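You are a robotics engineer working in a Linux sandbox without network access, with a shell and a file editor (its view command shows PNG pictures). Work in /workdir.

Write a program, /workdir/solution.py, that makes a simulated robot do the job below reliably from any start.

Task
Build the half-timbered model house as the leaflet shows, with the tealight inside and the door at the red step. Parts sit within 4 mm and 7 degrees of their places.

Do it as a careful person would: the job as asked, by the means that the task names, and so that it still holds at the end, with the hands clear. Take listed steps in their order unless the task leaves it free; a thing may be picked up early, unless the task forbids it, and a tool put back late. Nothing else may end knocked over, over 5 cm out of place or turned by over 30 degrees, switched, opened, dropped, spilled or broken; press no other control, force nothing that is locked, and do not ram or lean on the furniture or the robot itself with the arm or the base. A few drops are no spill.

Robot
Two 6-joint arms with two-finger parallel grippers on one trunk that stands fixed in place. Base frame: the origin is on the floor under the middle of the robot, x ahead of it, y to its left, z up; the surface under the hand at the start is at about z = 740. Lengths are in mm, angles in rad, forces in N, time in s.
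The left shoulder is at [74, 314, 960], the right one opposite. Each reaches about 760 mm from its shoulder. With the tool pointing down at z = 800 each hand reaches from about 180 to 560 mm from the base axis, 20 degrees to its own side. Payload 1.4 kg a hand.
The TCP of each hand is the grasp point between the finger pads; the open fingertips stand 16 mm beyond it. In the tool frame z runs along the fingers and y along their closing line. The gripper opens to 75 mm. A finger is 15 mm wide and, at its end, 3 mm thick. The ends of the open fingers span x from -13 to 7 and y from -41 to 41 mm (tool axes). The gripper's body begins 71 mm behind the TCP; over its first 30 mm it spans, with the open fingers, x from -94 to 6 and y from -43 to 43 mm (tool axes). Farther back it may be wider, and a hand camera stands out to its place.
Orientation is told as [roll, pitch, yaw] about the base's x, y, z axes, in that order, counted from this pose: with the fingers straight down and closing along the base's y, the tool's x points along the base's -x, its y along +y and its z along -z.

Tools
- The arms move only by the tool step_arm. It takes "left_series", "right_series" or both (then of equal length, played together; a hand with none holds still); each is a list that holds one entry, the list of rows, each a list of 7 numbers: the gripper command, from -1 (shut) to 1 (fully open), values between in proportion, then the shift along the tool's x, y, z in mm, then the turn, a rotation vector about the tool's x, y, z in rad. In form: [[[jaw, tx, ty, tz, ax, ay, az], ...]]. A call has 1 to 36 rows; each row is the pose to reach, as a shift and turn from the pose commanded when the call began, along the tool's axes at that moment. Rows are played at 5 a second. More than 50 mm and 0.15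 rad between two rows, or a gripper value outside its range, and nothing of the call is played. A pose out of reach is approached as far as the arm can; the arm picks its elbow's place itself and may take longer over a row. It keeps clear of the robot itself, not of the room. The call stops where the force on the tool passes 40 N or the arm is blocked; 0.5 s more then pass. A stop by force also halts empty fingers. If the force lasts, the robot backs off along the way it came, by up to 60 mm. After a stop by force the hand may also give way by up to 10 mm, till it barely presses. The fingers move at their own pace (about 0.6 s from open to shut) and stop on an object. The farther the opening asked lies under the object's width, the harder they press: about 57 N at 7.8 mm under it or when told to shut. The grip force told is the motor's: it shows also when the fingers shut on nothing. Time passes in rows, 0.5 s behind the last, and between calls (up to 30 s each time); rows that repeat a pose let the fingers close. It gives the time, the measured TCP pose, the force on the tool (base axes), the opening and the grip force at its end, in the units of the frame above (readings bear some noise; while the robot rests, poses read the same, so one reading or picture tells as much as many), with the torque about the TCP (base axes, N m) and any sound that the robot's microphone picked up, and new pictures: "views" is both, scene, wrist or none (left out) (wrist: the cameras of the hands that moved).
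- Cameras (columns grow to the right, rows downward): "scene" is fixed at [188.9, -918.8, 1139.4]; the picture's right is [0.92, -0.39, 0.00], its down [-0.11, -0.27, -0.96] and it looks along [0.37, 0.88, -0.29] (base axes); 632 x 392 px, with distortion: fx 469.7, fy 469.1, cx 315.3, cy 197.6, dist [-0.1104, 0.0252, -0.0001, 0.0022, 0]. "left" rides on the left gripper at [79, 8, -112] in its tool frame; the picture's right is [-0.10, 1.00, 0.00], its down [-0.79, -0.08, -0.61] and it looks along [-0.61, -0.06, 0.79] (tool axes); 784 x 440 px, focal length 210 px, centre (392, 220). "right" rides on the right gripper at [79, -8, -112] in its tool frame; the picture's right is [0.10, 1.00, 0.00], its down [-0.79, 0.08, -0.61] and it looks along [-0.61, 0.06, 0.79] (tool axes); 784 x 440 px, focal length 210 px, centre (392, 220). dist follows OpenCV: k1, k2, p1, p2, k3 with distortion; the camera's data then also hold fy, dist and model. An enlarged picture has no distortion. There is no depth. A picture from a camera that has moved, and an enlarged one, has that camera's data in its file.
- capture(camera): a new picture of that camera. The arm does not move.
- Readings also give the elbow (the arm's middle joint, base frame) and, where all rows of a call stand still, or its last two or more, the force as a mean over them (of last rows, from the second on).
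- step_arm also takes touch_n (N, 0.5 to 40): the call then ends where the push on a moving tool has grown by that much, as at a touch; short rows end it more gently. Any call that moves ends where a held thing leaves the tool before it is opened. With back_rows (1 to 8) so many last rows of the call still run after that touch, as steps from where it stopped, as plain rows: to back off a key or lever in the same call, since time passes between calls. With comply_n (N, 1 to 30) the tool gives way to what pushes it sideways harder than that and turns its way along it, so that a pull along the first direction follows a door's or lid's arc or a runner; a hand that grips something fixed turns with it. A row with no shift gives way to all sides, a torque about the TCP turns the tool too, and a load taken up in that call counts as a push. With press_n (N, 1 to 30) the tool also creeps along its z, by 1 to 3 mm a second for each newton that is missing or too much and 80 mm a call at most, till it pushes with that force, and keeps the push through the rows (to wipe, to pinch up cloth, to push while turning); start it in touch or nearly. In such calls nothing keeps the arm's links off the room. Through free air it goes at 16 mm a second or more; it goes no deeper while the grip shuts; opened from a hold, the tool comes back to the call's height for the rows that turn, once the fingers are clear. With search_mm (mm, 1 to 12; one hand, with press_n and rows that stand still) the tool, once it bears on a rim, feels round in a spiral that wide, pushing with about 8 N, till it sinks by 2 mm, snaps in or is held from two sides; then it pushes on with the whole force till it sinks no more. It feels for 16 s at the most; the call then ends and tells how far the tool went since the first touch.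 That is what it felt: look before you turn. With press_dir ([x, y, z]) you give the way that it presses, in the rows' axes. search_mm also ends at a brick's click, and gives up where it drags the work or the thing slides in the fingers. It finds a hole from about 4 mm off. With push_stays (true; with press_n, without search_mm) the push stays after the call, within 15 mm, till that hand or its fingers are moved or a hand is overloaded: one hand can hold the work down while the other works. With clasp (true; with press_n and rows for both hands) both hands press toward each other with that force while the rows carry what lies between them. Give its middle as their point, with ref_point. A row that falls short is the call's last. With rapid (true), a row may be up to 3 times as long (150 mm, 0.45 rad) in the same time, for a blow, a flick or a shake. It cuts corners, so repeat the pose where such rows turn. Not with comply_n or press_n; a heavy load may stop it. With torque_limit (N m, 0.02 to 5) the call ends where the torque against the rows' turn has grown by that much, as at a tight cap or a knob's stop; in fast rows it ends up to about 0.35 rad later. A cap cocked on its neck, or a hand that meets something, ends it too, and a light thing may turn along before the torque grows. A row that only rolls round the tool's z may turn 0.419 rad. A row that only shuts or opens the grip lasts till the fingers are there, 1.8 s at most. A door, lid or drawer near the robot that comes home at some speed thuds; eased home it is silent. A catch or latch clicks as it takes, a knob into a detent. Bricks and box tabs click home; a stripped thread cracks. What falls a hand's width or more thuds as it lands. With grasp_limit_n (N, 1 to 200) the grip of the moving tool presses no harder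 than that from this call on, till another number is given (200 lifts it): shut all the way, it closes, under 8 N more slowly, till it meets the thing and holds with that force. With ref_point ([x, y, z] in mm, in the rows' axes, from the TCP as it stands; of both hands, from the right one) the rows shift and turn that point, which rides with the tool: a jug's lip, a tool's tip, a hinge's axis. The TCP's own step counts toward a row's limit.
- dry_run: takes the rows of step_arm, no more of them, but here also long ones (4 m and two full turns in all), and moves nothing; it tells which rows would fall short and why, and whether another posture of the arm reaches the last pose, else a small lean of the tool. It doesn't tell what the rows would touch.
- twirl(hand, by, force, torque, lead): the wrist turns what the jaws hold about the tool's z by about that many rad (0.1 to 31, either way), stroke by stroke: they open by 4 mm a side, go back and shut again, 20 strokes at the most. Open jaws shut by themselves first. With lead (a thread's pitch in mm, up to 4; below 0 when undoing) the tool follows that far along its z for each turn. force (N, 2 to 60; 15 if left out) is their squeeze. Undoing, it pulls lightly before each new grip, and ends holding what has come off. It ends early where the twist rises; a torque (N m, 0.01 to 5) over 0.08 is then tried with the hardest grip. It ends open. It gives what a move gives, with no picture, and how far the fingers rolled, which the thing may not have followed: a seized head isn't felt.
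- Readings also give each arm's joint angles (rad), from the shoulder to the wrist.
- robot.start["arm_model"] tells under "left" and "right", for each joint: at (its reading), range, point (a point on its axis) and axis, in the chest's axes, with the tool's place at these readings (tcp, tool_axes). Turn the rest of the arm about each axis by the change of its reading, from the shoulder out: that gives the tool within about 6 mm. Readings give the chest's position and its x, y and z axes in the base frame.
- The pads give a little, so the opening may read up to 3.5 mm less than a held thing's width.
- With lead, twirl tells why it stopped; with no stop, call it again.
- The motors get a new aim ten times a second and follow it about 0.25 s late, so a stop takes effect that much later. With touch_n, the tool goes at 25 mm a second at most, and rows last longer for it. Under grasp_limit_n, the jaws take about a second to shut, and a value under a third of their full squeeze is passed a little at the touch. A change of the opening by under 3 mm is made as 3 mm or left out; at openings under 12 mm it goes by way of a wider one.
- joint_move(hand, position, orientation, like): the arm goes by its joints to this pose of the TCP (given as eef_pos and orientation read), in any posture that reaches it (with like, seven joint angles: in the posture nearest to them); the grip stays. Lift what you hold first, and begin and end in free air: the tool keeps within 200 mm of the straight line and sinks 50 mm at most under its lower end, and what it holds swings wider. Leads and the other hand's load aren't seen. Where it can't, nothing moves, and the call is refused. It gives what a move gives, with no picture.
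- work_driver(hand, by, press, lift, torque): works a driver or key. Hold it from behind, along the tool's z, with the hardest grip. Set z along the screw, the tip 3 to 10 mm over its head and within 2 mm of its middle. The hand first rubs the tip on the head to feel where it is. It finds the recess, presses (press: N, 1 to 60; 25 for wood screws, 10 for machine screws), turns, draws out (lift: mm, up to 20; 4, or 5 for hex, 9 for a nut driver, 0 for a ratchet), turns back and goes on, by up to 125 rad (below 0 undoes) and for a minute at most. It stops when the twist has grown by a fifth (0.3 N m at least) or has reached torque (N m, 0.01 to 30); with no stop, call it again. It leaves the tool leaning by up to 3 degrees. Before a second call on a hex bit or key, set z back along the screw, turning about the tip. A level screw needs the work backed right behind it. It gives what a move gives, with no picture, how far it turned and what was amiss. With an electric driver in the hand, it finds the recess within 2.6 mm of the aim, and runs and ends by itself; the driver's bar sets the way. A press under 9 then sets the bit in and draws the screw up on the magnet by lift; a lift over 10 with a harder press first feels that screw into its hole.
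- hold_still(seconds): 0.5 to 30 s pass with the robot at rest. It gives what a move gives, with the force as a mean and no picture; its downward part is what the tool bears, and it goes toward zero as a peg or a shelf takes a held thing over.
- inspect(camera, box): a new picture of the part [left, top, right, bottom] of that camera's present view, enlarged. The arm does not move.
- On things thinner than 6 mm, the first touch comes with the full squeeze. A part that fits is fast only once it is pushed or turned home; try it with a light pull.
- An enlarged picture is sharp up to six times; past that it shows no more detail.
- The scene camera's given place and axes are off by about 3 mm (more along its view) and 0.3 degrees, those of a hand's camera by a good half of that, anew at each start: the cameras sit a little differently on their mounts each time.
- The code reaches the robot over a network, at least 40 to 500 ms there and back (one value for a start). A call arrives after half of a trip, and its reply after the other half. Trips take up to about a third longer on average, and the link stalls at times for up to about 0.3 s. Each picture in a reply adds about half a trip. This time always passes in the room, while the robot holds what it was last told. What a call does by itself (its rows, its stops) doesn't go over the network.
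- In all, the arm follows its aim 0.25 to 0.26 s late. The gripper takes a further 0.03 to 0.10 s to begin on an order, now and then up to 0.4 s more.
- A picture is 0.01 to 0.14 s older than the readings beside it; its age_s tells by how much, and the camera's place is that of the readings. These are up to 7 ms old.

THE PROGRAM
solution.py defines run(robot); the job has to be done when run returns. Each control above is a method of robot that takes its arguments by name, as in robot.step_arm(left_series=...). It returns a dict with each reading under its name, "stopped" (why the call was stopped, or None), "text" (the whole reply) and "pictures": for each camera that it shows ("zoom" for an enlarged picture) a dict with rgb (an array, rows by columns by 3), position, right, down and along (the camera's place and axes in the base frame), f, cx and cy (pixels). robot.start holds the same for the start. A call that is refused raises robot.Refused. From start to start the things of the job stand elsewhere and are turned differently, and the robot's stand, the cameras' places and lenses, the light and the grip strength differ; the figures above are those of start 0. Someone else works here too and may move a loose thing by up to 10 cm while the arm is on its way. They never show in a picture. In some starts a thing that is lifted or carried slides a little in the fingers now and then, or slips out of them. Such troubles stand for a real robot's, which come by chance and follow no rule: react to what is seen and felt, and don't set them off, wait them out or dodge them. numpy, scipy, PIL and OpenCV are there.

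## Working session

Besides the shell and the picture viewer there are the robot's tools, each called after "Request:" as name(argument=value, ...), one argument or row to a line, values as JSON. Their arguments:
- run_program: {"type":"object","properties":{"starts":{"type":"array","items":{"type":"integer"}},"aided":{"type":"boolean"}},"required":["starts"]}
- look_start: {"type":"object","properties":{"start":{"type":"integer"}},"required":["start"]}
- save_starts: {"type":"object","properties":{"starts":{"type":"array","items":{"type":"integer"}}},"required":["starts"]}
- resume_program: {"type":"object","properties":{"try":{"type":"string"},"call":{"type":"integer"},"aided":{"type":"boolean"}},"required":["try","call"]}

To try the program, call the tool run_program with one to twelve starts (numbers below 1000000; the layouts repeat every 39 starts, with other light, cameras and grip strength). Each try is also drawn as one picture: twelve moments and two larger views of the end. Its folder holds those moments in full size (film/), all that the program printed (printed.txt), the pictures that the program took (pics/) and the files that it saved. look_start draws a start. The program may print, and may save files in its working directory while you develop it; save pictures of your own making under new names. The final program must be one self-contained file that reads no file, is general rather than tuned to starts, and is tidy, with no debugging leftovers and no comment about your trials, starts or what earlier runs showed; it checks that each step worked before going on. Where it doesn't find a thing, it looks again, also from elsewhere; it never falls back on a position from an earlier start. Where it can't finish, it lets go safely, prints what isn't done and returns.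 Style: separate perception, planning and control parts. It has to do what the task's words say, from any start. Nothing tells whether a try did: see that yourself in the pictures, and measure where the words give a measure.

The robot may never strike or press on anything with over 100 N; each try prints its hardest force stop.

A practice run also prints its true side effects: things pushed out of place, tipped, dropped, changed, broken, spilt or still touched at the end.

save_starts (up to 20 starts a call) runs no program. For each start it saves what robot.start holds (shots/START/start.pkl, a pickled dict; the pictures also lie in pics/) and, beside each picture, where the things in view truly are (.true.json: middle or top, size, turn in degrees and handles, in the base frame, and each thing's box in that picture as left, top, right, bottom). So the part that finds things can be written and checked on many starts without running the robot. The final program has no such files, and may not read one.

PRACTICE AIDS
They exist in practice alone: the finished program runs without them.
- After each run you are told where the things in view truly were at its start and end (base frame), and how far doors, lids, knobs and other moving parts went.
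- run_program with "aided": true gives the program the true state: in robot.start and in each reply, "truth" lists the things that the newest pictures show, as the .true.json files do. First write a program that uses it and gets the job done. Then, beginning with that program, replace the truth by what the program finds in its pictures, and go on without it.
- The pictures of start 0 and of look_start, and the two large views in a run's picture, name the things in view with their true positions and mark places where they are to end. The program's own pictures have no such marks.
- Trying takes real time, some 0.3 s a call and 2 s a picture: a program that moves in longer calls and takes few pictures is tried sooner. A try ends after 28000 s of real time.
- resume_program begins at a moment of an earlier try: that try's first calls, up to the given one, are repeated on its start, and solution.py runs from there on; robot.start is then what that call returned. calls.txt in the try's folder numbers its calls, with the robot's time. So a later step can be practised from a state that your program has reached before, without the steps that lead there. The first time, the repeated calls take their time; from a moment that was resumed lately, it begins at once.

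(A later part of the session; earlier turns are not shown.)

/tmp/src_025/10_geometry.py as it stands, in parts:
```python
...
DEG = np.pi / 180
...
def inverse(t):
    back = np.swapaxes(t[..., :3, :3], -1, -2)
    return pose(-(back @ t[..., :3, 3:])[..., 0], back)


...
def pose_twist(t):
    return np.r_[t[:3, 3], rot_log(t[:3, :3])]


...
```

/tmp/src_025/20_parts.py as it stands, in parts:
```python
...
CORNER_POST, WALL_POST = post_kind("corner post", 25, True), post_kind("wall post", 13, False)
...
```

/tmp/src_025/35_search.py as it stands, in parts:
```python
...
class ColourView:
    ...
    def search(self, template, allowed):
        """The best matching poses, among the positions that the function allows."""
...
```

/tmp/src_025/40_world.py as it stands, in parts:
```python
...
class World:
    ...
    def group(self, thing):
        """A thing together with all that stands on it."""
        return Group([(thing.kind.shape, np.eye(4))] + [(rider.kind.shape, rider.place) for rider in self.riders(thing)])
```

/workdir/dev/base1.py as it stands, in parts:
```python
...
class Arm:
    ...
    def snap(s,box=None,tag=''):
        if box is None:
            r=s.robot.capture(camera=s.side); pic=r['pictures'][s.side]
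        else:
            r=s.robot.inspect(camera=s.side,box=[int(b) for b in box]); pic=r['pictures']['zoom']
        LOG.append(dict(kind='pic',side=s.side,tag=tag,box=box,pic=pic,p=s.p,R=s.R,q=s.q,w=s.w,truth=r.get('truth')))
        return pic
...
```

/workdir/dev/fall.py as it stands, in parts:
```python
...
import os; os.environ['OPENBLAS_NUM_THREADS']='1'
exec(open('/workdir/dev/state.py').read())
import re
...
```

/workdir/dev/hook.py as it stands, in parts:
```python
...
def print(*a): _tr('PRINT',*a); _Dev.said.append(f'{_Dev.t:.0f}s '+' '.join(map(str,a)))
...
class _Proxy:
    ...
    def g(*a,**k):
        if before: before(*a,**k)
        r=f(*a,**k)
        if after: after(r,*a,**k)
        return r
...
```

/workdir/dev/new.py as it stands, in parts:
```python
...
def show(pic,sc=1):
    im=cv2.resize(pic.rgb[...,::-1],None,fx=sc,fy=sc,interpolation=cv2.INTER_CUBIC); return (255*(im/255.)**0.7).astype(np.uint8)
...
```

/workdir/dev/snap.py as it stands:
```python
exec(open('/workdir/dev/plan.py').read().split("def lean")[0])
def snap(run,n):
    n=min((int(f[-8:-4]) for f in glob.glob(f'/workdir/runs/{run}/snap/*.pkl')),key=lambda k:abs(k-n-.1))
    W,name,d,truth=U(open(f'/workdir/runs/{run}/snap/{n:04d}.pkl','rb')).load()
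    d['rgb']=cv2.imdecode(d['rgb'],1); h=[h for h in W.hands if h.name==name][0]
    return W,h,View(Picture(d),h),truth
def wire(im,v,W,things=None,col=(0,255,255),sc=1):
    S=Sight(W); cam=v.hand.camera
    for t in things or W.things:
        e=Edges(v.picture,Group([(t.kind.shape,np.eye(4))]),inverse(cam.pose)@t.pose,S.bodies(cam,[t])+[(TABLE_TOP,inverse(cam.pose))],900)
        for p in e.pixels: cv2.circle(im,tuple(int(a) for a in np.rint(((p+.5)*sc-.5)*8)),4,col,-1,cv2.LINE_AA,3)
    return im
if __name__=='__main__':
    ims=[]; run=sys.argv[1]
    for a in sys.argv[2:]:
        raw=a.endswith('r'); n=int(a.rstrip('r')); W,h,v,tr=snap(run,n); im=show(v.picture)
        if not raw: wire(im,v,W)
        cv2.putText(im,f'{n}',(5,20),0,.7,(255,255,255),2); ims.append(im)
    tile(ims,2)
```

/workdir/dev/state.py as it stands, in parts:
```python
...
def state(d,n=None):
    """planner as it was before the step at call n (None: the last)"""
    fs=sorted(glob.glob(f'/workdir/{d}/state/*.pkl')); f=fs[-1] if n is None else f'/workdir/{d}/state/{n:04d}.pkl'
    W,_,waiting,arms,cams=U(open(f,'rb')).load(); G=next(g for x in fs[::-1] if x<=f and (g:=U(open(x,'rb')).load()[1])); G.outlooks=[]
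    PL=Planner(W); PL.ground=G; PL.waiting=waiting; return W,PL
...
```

View /workdir/v/m.png

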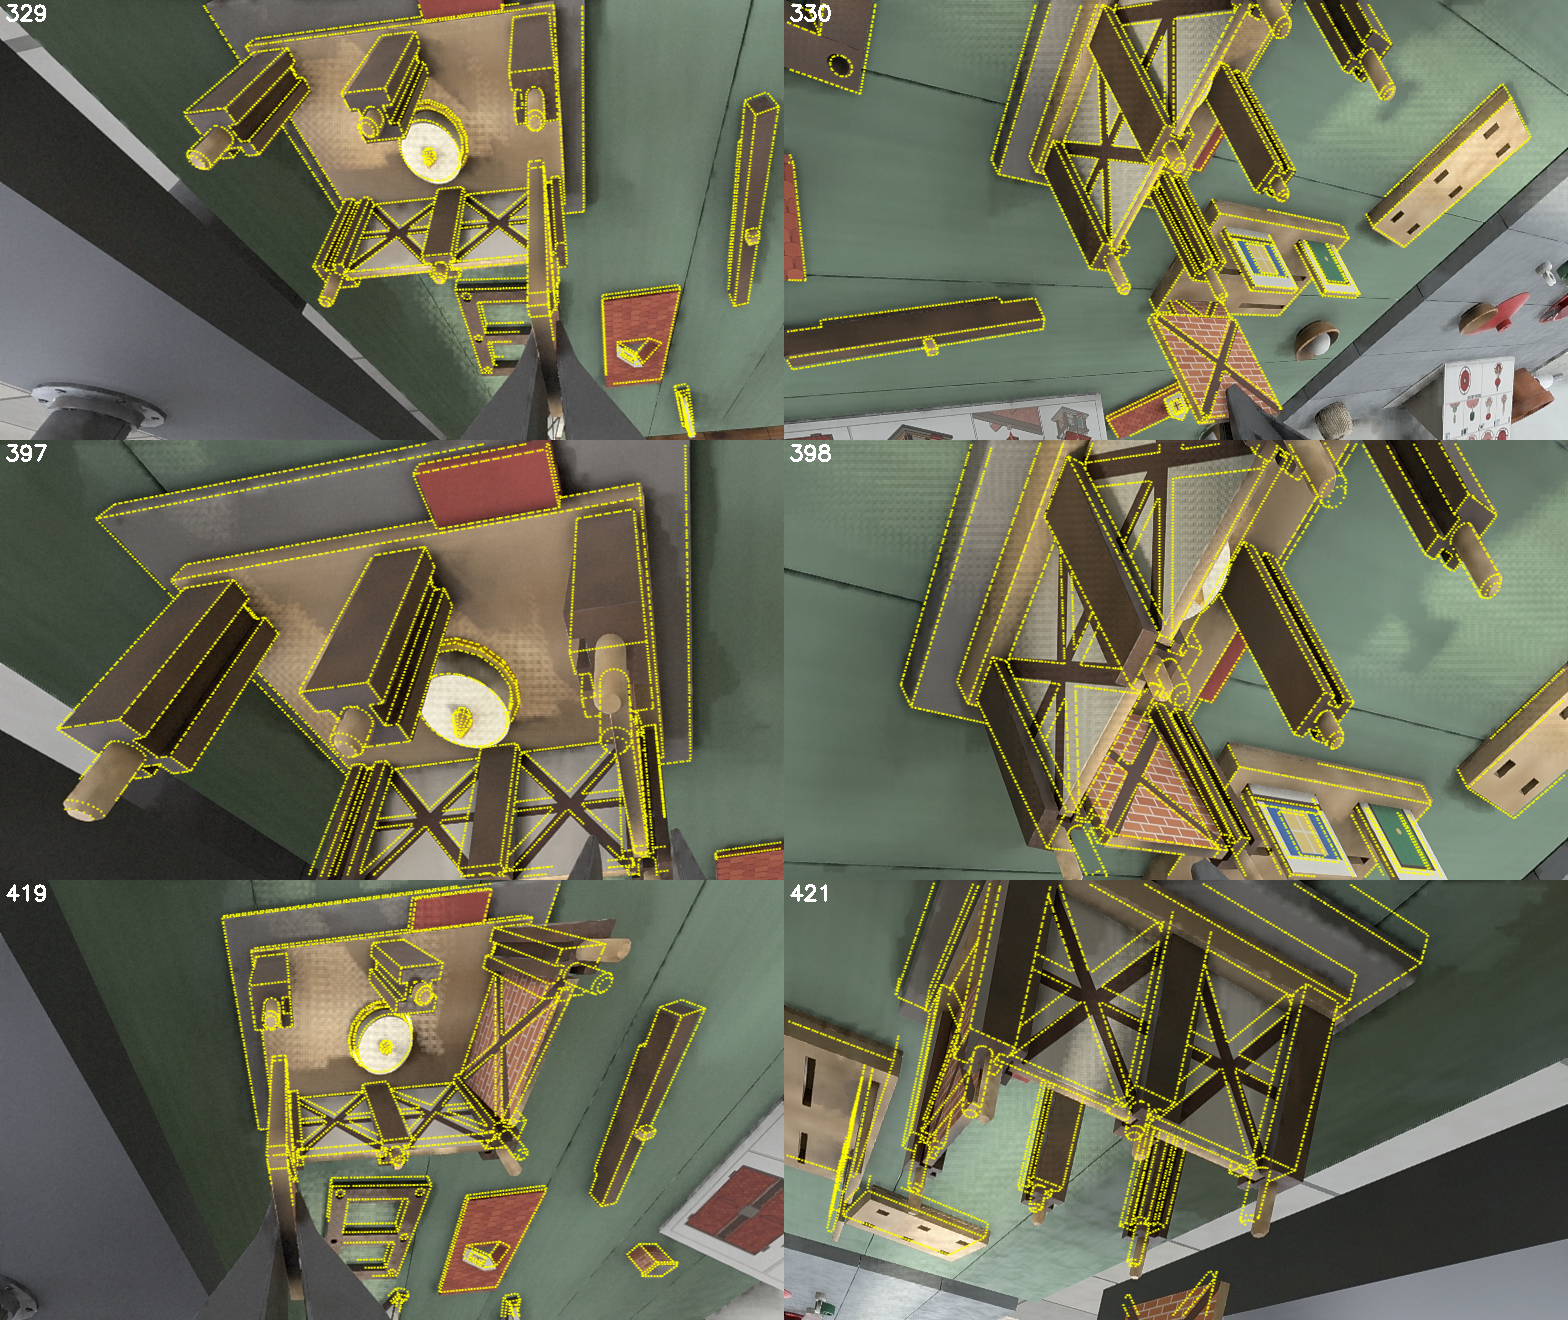

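```bash
cd /workdir && python3 dev/snap.py 025_start180 347r 348r 359r 360r 382r 383r
```

```text
(no output)
```

View /workdir/v/m.png

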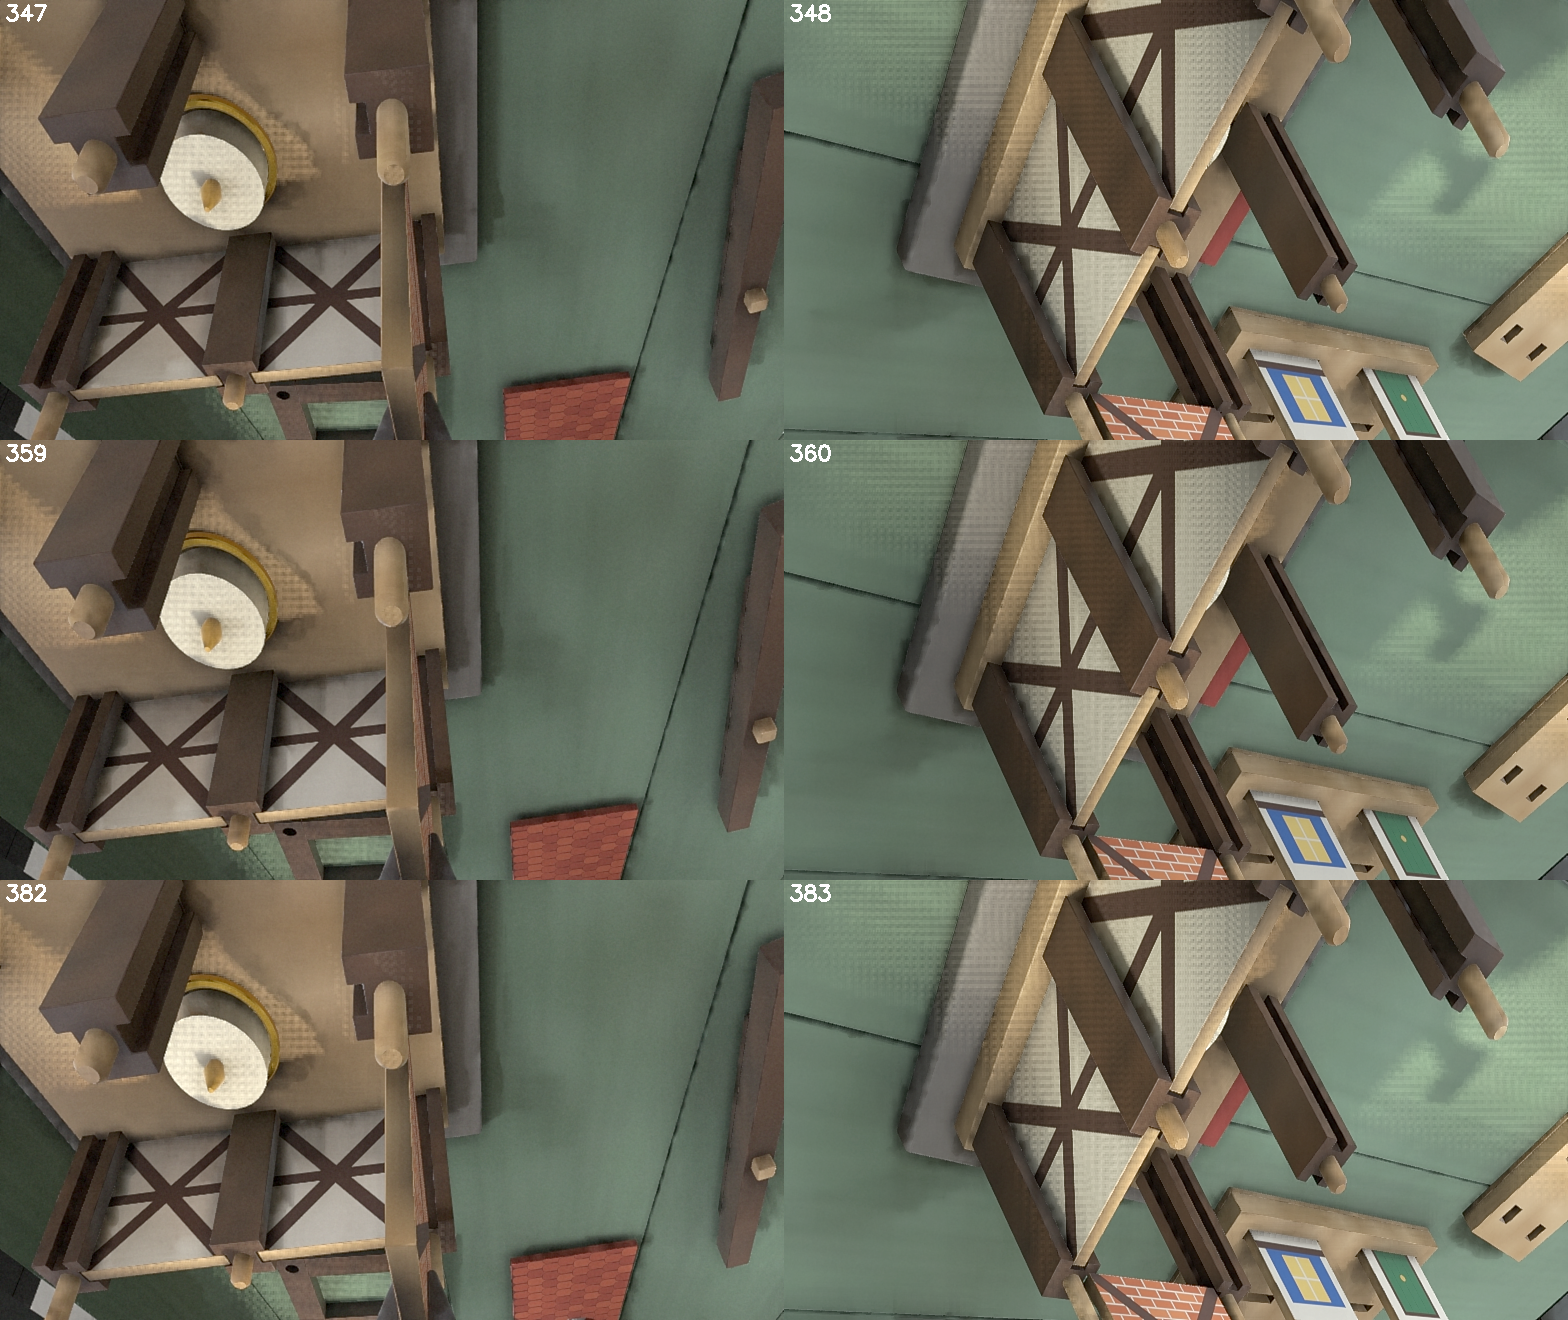

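```bash
cd /workdir && cat > /tmp/t55.py <<'EOF'
exec(open('/workdir/dev/state.py').read())
ims=[]
for n in (342,348,360,372,375,383):
    W,h,v,_=snap('025_start180',n); im=show(v.picture); sc=4
    big=cv2.resize(im,None,fx=sc,fy=sc,interpolation=cv2.INTER_CUBIC); big=np.clip(big*1.7,0,255).astype(np.uint8)
    if n==372: wire(big,v,W,sc=sc)
    c=big[360*sc:440*sc,245*sc:485*sc].copy(); cv2.putText(c,str(n),(5,20),0,.7,(255,255,255),2); ims.append(c)
    print(n,[ (t.kind.name[:6],pose_twist(inverse(t.seat.place)@t.place).round(2)[[0,1]].tolist(),(pose_twist(inverse(t.seat.place)@t.place)[3:]/DEG).round(1).tolist()) for t in W.things if t.built and t.kind is CORNER_POST and t.place[0,3]<0])
cv2.imwrite('/workdir/v/m.png',np.vstack([np.hstack(ims[i:i+2]) for i in (0,2,4)]))
EOF
python3 /tmp/t55.py; grep -n "def seat_pose" -A22 src/40_world.py
```

```text
342 [('corner', [-0.36, -0.37], [-0.1, -0.0, -0.3]), ('corner', [0.3, -0.3], [0.1, -0.1, 0.1])]
348 [('corner', [-0.36, -0.37], [-0.1, -0.0, -0.3]), ('corner', [0.29, -0.31], [0.1, -0.1, 0.1])]
360 [('corner', [-0.36, -0.38], [-0.1, -0.0, -0.3]), ('corner', [0.29, -0.31], [0.1, -0.1, 0.1])]
372 [('corner', [-0.37, -0.38], [-0.1, -0.0, -0.3]), ('corner', [0.29, -0.31], [0.1, -0.1, 0.1])]
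375 [('corner', [-0.37, -0.38], [-0.1, -0.0, -0.3]), ('corner', [0.29, -0.31], [0.1, -0.1, 0.1])]
383 [('corner', [-0.37, -0.38], [-0.1, -0.0, -0.3]), ('corner', [0.29, -0.31], [0.1, -0.1, 0.1])]
207:    def seat_pose(self, kind, goal):
208-        """Where a part's goal lies, given how the parts that carry it really stand."""
209-        carriers = self.carriers(kind) if goal.final else []
210-        if not carriers:
211-            return goal.pose
212-        meant, found = (np.vstack([apply(place, CARRIERS[kind][1]) for place in places])[:, :2] @ (1, 1j)
213-                        for places in zip(*((each.seat.place, each.place) for each in carriers)))
214-        turn = np.angle(np.vdot(meant - meant.mean(), found - found.mean()))
215-        shift = found.mean() - np.exp(1j * turn) * meant.mean()
216-        return goal.support.pose @ flat_pose(shift.real, shift.imag, 0, turn) @ goal.place
217-
218-    def group(self, thing):
219-        """A thing together with all that stands on it."""
220-        return Group([(thing.kind.shape, np.eye(4))] + [(rider.kind.shape, rider.place) for rider in self.riders(thing)])
```

View /workdir/v/m.png

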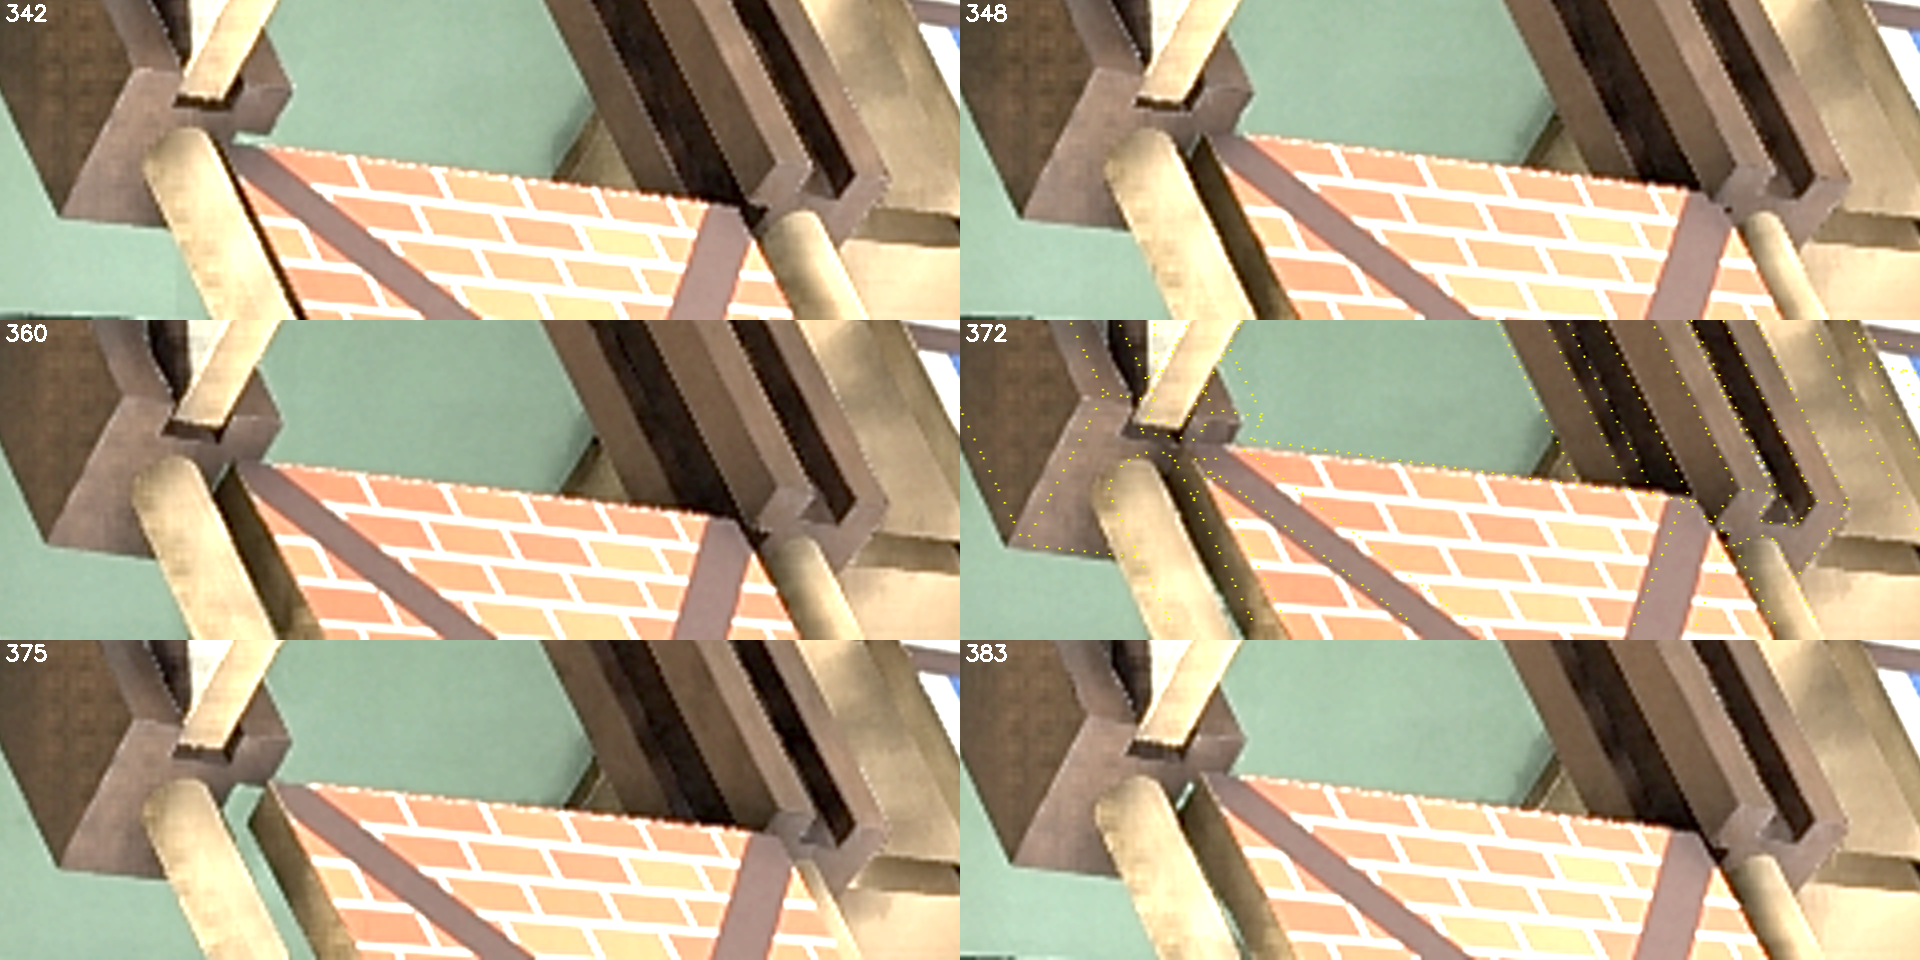

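```bash
cd /workdir && cat > dev/dabs.py <<'EOF'
import glob,re,collections,sys
D=collections.defaultdict(list)
for pat in sys.argv[1:]:
  for f in sorted(glob.glob(f'/workdir/runs/{pat}_start*/trace.txt')):
    kind=None
    for l in open(f):
        m=re.search(r'SET (.*?) \(',l)
        if m or 'DONE' in l or 'PRINT' in l:
            if kind and n: D[kind].append((n,f.split('/')[3][-3:],'DONE' in l))
            kind=m and m.group(1)+(' R' if 'REST' in l else ''); n=0
        m=re.search(r'press 13 to (\S+)',l)
        if m and kind and float(m.group(1))<80: n+=1
for k,v in D.items():
    c=collections.Counter(n for n,_,_ in v); print(f'{k:16s} N={len(v)} mean {sum(n for n,_,_ in v)/len(v):.1f}',' '.join(f'{a}:{c[a]}' for a in sorted(c)),[(n,s) for n,s,ok in v if n>7 or not ok])
EOF
python3 dev/dabs.py 021 025 019
```

```text
corner post R    N=7 mean 1.0 1:7 []
tealight         N=37 mean 2.9 1:14 2:10 3:7 4:2 5:1 6:1 16:2 [(16, '182'), (16, '182')]
corner post      N=140 mean 1.5 1:83 2:48 3:7 4:2 []
wall post        N=71 mean 1.5 1:42 2:26 3:3 [(1, '180')]
plaster panel    N=72 mean 2.8 1:18 2:30 3:15 4:4 5:1 6:1 16:3 [(16, 't65'), (16, 't65'), (16, 't65')]
brick panel      N=71 mean 2.3 1:31 2:18 3:14 4:3 5:1 7:1 9:1 11:1 13:1 [(1, '125'), (3, '150'), (1, '150'), (13, '180'), (1, 't65'), (11, 't65'), (9, 't70')]
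window panel     N=33 mean 1.7 1:14 2:15 3:4 []
door panel       N=33 mean 1.8 1:13 2:18 3:1 7:1 []
timber frame     N=33 mean 1.1 1:31 2:2 []
gable            N=67 mean 1.4 1:49 2:13 3:4 4:1 [(1, '135'), (2, '155'), (3, '183')]
ridge beam       N=33 mean 2.5 1:7 2:14 3:5 4:3 5:2 6:2 [(2, 't80')]
roof half        N=56 mean 1.2 1:42 2:14 []
chimney          N=25 mean 1.5 1:19 2:2 3:3 5:1 []
brick panel R    N=6 mean 6.5 1:1 3:2 6:1 10:1 16:1 [(6, '178'), (16, '178'), (10, '180')]
plaster panel R  N=1 mean 16.0 16:1 [(16, 't65')]
```

```bash
cd /workdir && cat > dev/ins.sh <<'EOF'
#!/bin/bash
# dev/ins.sh RUN_startN t0 t1 : dabs, compact
awk -v a=$2 -v b=$3 '$1>=a && $1<=b' /workdir/runs/$1/trace.txt | grep -E "press|work|SET|DONE|PRINT|TAKE" | sed -E 's/ sd .*//;s/ seat \[-?0.0 -?0.0\]//;s/ w [0-9.]+$//;s/^ *[0-9.]+ //;s/ +/ /g' | cut -c1-120
EOF
chmod +x dev/ins.sh; dev/ins.sh 025_start182 340 484 | head -n 44;  grep -E "SET brick|PRINT" runs/025_start178/trace.txt | head -n 8 | cut -c1-120; grep -E "SET brick" runs/019_start70/trace.txt | cut -c1-120
```

```text
c184 TAKE tealight left (671,211,740 y-91) cost 2.1 lean 50 slack 0 grip [0.0 0.0 19.0] cpu 86
c196 SET tealight (314,110,765 y-142) cost 1.3 lean 50 
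c200 work [-4.1 1.2 25.7][-0.8 0.5 0.4]
c203 work [1.1 0.1 9.9][0.2 -0.2 -0.4]
c204 press 13 to -0.8 f0 [0.1 1.3 1.7][0.1 -0.3 0.1] aim [0.0 0.0] [0.0 0.0]
c206 work [0.2 0.9 1.8][0.2 -0.5 0.1]
c207 press 13 to -0.8 f0 [1.0 -0.8 1.8][-0.2 -0.6 0.3] aim [0.0 0.0] [-0.1 -0.4]
c209 work [1.1 -0.8 1.5][-0.3 -0.5 0.2]
c210 press 13 to -0.8 f0 [0.3 0.6 2.3][-0.2 -0.8 0.3] aim [0.3 0.2] [-0.5 -0.1]
c212 work [0.7 0.8 1.9][-0.1 -0.9 0.2]
c213 press 13 to -0.8 f0 [-0.3 0.6 2.1][0.1 -0.6 -0.0] aim [-0.3 0.2] [-0.7 -0.3]
c216 work [0.0 0.7 1.8][0.0 -0.5 -0.1]
c217 press 13 to -0.8 f0 [-0.2 0.1 1.8][0.4 -0.4 -0.4] aim [0.3 -0.8] [-0.8 -0.5]
c219 work [-0.1 0.5 1.7][0.3 -0.2 -0.6]
c220 press 13 to -0.8 f0 [0.4 0.6 1.8][0.3 -0.5 -0.1] aim [0.5 -0.8] [-0.6 -1.0]
c223 work [0.6 0.5 1.7][0.2 -0.4 -0.1]
c224 press 13 to -0.8 f0 [0.8 -0.7 1.8][0.3 -0.4 -0.1] aim [0.9 -1.1] [-0.7 -1.5]
c226 work [0.6 -0.3 1.7][0.3 -0.3 -0.2]
c227 press 13 to -0.8 f0 [0.9 0.2 1.9][0.0 -0.5 -0.4] aim [1.7 1.5] [-0.5 -1.8]
c229 work [0.9 0.8 1.9][0.3 -0.8 -0.4]
c230 press 13 to -0.8 f0 [0.3 -0.8 1.9][0.3 -0.7 -0.1] aim [0.5 -1.4] [-0.2 -1.6]
c232 work [0.8 -1.0 1.7][0.0 -0.5 -0.2]
c233 press 13 to -0.8 f0 [0.5 -1.4 1.8][0.1 -0.5 -0.8] aim [0.4 -0.9] [-0.3 -1.7]
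c235 work [0.7 -0.8 1.9][-0.0 -0.2 -0.7]
c236 press 13 to -0.8 f0 [-1.1 0.5 2.2][-0.1 -0.4 -0.4] aim [-1.5 1.5] [-0.4 -1.8]
c239 work [-0.1 0.8 1.9][0.0 -0.6 -0.6]
c240 press 13 to -0.8 f0 [-1.1 0.7 2.1][0.1 -0.8 -0.2] aim [-1.9 1.5] [-1.0 -1.5]
c243 work [-0.9 0.2 2.1][-0.3 -0.5 -0.4]
c244 press 13 to -0.8 f0 [-2.1 -0.9 1.9][0.1 -0.7 0.8] aim [-2.2 -1.8] [-1.4 -1.0]
c246 work [-1.1 -0.4 2.1][0.2 -0.7 0.6]
c247 press 13 to -0.8 f0 [0.3 0.4 2.3][-0.2 -0.7 -0.1] aim [1.4 1.8] [-1.8 -1.5]
c249 work [-0.7 0.2 2.0][-0.4 -0.4 0.1]
c250 press 13 to -0.8 f0 [-1.0 -0.5 2.1][-0.0 -0.6 -0.4] aim [-1.6 -0.1] [-1.0 -0.9]
c252 work [-1.0 0.1 1.9][-0.1 -0.4 -0.6]
c253 press 13 to -0.8 f0 [-1.0 -1.0 2.0][0.2 -0.9 -0.3] aim [-2.0 -1.5] [-1.2 -0.9]
c254 PRINT Setback: the tealight doesn't go into its place.
c254 SET tealight (615,-57,740 y-61) cost 0.1 lean 49 REST
 622.5 c311 SET brick panel (295,-44,765 y-110) cost 0.1 lean 20 
 717.1 c349 SET brick panel (494,107,744 y-80) cost 0.6 lean 60 REST
 729.4 c356 PRINT Setback: the brick panel doesn't show in the hand.
 729.4 c356 SET brick panel (493,106,744 y-80) cost 0.5 lean 60 REST
 777.6 c382 PRINT Setback: the brick panel doesn't show in the hand.
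 777.6 c382 SET brick panel (493,106,744 y-80) cost 0.4 lean 48 REST
 780.8 c385 PRINT Setback: the brick panel has shifted in the fingers.
 780.8 c385 SET brick panel (493,106,744 y-80) cost 0.6 lean 50 REST
 797.4 c419 SET brick panel (264,-42,765 y-90) cost 0.1 lean 20 
 929.5 c493 SET brick panel (417,-38,764 y-89) cost 0.4 lean 20 
```

```bash
cd /workdir && grep -E "SHOVE|TAKE|SET|PRINT|SEARCH|FOUND|STOPPED|DONE|SOUND" runs/025_start178/trace.txt | cut -c1-130 | uniq -f2 | awk '$1>600 && $1<1110'; dev/ins.sh 025_start178 717 730; dev/ins.sh 019_start70 797 880
```

```text
 604.2 c303 DONE plaster panel [1.0 1.1 -0.0][0.8 0.1 0.1]
 604.2 c303 TAKE brick panel left (493,106,744 y-80) cost 0.3 lean 20 slack 0 grip [0.0 0.0 62.0] cpu 99
 622.5 c311 SET brick panel (295,-44,765 y-110) cost 0.1 lean 20 
 674.2 c338 DONE brick panel [0.6 2.2 1.6][0.4 -0.3 0.2]
 674.2 c338 TAKE brick panel right (475,213,744 y-80) cost 3.2 lean 60 slack 0 grip [15.0 0.0 62.0] cpu 123
 717.1 c349 SET brick panel (494,107,744 y-80) cost 0.6 lean 60 REST
 729.4 c356 PRINT Setback: the brick panel doesn't show in the hand.
 729.4 c356 SET brick panel (493,106,744 y-80) cost 0.5 lean 60 REST
 777.6 c382 PRINT Setback: the brick panel doesn't show in the hand.
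 777.6 c382 SET brick panel (493,106,744 y-80) cost 0.4 lean 48 REST
 780.8 c385 PRINT Setback: the brick panel has shifted in the fingers.
 780.8 c385 SET brick panel (493,106,744 y-80) cost 0.6 lean 50 REST
 885.1 c438 PRINT Setback: the brick panel doesn't go into its place.
 885.1 c438 SET brick panel (513,-199,740 y-166) cost 0.2 lean 49 REST
 904.9 c445 DONE brick panel [-32.8 -2.4 0.0][0.0 0.0 0.5]
 904.9 c445 TAKE brick panel right (544,-189,740 y-166) cost 0.2 lean 20 slack 0 grip [0.0 0.0 62.0] cpu 146
 922.6 c455 SET brick panel (438,-94,764 y-110) cost 0.1 lean 19 
 976.6 c484 DONE brick panel [-0.2 0.6 -0.0][0.6 0.0 0.3]
 976.6 c484 TAKE window panel right (405,90,744 y-80) cost 0.3 lean 20 slack 0 grip [0.0 0.0 62.0] cpu 157
 985.0 c487 PRINT Setback: the panel rack isn't where it was.
 985.0 c487 SEARCH panel rack (441,152,740 y-80)
 985.0 c489 FOUND panel rack (487,143,740 y-85) up [-0.0 -0.0 1.0]
 985.0 c489 TAKE window panel left (446,85,744 y-85) cost 0.7 lean 30 slack 0 grip [8.0 0.0 62.0] cpu 159
1005.9 c497 SET window panel (387,-125,765 y-19) cost 0.4 lean 30 
1060.8 c527 DONE window panel [0.6 0.0 0.1][0.2 0.1 0.2]
1060.8 c527 TAKE door panel left (435,191,744 y-85) cost 0.3 lean 20 slack 0 grip [0.0 0.0 62.0] cpu 171
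1079.1 c534 SET door panel (316,-99,765 y-20) cost 0.2 lean 20 
c349 SET brick panel (494,107,744 y-80) cost 0.6 lean 60 REST
c352 work [0.9 3.3 31.4][-0.4 0.8 -0.8]
c356 PRINT Setback: the brick panel doesn't show in the hand.
c356 SET brick panel (493,106,744 y-80) cost 0.5 lean 60 REST
c419 SET brick panel (264,-42,765 y-90) cost 0.1 lean 20 
c423 work [-3.8 1.9 122.1][0.4 0.6 0.3]
c426 work [0.0 -0.8 108.3][0.3 0.4 -0.1]
c427 press 13 to 99.2 f0 [4.4 2.0 101.7][0.6 -0.9 0.2] aim [0.0 0.0] [0.0 0.0]
c429 work [7.3 2.4 99.4][0.3 -1.6 0.4]
c430 press 13 to 87.2 f0 [13.0 3.5 98.7][1.3 -3.2 -0.1] aim [0.0 0.0] [-1.0 -0.9]
c432 work [13.9 3.6 99.2][1.3 -3.6 -0.1]
c433 press 13 to 87.2 f0 [16.0 3.9 99.0][1.8 -3.8 -0.2] aim [-0.3 -0.0] [-2.0 -1.9]
c435 work [16.5 3.1 99.3][1.8 -4.2 -0.3]
c436 press 13 to 87.2 f0 [16.5 3.8 100.0][1.8 -4.1 -0.1] aim [0.5 -0.3] [-2.5 -2.5]
c438 work [16.3 3.3 99.7][1.8 -4.1 -0.1]
c439 press 13 to 87.2 f0 [12.8 2.9 99.7][1.5 -3.5 -0.0] aim [-0.7 -0.4] [-2.5 -2.5]
c441 work [13.0 1.9 99.8][1.6 -3.5 -0.1]
c442 press 13 to 87.2 f0 [-1.3 -1.6 83.2][0.4 -0.2 0.2] aim [0.9 0.1] [-2.5 -2.5]
c444 work [-2.6 -1.7 82.2][0.6 0.2 0.3]
c445 press 13 to 74.2 f0 [4.0 0.2 76.8][0.8 -1.1 0.2] aim [0.9 0.1] [-2.5 -2.5]
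c447 work [3.3 -0.2 75.8][0.8 -1.0 0.3]
c448 press 13 to 74.2 f0 [2.1 -1.8 75.5][0.6 -0.8 0.6] aim [0.7 -1.1] [-2.5 -2.4]
c449 press 6 to 70.5 f0.0 [7.2 -1.8 75.7][0.8 -2.0 0.4] aim [0.7 -1.1] [-2.5 -2.4]
c451 work [7.5 -1.5 76.3][0.9 -2.0 0.6]
c452 press 13 to 74.2 f0 [0.3 -1.6 76.6][0.5 -0.8 -0.1] aim [-1.2 -0.2] [-2.5 -2.2]
c453 press 6 to 71.6 f0.0 [4.7 -1.1 77.2][0.8 -2.1 -0.2] aim [-1.2 -0.2] [-2.5 -2.2]
c455 work [5.3 -2.4 77.9][0.8 -1.8 -0.4]
c456 press 13 to 74.2 f0 [3.6 -0.5 76.5][0.8 -1.1 -0.3] aim [1.2 -0.5] [-2.5 -1.3]
c457 press 6 to 71.5 f0.0 [6.9 0.9 75.9][0.8 -1.9 -0.6] aim [1.2 -0.5] [-2.5 -1.3]
c459 work [6.8 0.7 75.7][1.0 -2.2 -0.3]
c460 press 13 to 74.2 f0 [1.8 -0.5 76.8][0.7 -1.0 0.4] aim [-0.6 -1.6] [-2.5 -1.8]
c462 work [0.9 -1.4 76.0][0.7 -0.6 0.4]
c463 press 13 to 74.2 f0 [2.4 -1.2 76.3][0.8 -0.8 -0.2] aim [0.8 -1.5] [-2.5 -1.9]
c464 press 6 to 71.3 f0.0 [6.2 -0.7 76.6][0.9 -1.7 -0.4] aim [0.8 -1.5] [-2.5 -1.9]
c466 work [6.1 -0.8 76.7][0.9 -1.5 -0.4]
```

```bash
cd /workdir && cat > /tmp/t56.py <<'EOF'
import glob,re,collections,sys,numpy as np
np.set_printoptions(precision=2,suppress=True,linewidth=160)
R=[]
for pat in ('019','021','025'):
  for f in sorted(glob.glob(f'/workdir/runs/{pat}_start*/trace.txt')):
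    kind=None; L=open(f).read().split('\n'); ins=0
    for i,l in enumerate(L):
        m=re.search(r'SET (.*?) \(.*lean (\d+)',l)
        if m: kind=m.group(1)+(' R' if 'REST' in l else ''); ins+=1; lean=int(m.group(2))
        m=re.search(r'press 13 to (\S+) f\S+ \[(.*?)\]\[(.*?)\] aim \[(.*?)\] \[(.*?)\]',l)
        if m and kind and 'panel' in kind and 'R' not in kind and '65' not in f:
            v=[float(x) for g in m.groups() for x in g.split()]
            nxt=[x for x in L[i+1:i+30] if 'press' in x or 'work' in x]
            sunk=[float(re.search(r'\[\S+ \S+ (\S+)\]',x).group(1)) for x in nxt[:2] if 'press 6' in x]
            R.append((f.split('/')[3][-3:],ins,kind,lean,v,min(sunk+[v[3]])))
G=[r for r in R if r[4][0]<80]
ok=np.array([r[5]<72.5 for r in G]); V=np.array([r[4] for r in G])
print(len(G),ok.mean()); print('fail heights',np.histogram(V[~ok,3],np.arange(73,82,.5))[0]); print('ok heights',np.histogram(V[ok,3],np.arange(70,82,.5))[0])
for nm,c in (('x',1),('y',2),('yaw',6)):
    b=np.array([-9,-2,-1.2,-.6,0,.6,1.2,2,9])*(.5 if nm=='yaw' else 1); k=np.digitize(V[:,c],b)
    print(nm,[(int((k==j).sum()),round(float(ok[k==j].mean()),2)) for j in range(1,len(b)) if (k==j).any()])
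E=V[:,1:3]-V[:,7:9]-V[:,9:11]
pairs=[(i,i+1) for i in range(len(G)-1) if G[i][:2]==G[i+1][:2]]
a,b=(E[[p[k] for p in pairs]] for k in (0,1)); print('corr',[np.corrcoef(a[:,j].clip(-3,3),b[:,j].clip(-3,3))[0,1] for j in (0,1)],'sd',E.clip(-3,3).std(0))
P=np.array([r[4] for r in R if r[4][0]>80 and r[4][3]<r[4][0]+1]); print('free dabs sd',(P[:,1:3]-P[:,7:9]-P[:,9:11]).std(0),P[:,6].std(),'tilts',P[:,4:6].std(0))
n=collections.Counter(); s=collections.Counter(); last=None
for r,o in zip(G,ok):
    k=k+1 if r[:2]==last else 1; last=r[:2]; n[k]+=1; s[k]+=o
print([(k,n[k],round(s[k]/n[k],2)) for k in sorted(n)])
EOF
python3 /tmp/t56.py
```

```text
413 0.48184019370460046
fail heights [ 0  0  0  0  0  8  5 11 27 53 66 33 10  1  0  0  0]
ok heights [ 2  1  7 18 28 37 42 28 21  8  4  1  1  0  0  0  0  0  0  0  0  0  0]
x [(34, 0.12), (21, 0.62), (40, 0.72), (58, 0.84), (58, 0.86), (48, 0.67), (44, 0.41), (110, 0.04)]
y [(60, 0.02), (34, 0.24), (44, 0.43), (57, 0.77), (80, 0.82), (58, 0.76), (34, 0.41), (46, 0.07)]
yaw [(3, 0.33), (11, 0.18), (104, 0.45), (255, 0.5), (37, 0.57), (3, 0.0)]
corr [np.float64(0.7642447576889201), np.float64(0.7430547882137724)] sd [1.83 1.7 ]
free dabs sd [0.92 1.  ] 0.14597722333268465 tilts [0.23 0.23]
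[(1, 199, np.float64(0.36)), (2, 128, np.float64(0.62)), (3, 48, np.float64(0.71)), (4, 14, np.float64(0.5)), (5, 7, np.float64(0.29)), (6, 5, np.float64(0.2)), (7, 4, np.float64(0.5)), (8, 2, np.float64(0.0)), (9, 2, np.float64(0.5)), (10, 1, np.float64(0.0)), (11, 1, np.float64(0.0)), (12, 1, np.float64(0.0)), (13, 1, np.float64(1.0))]
```

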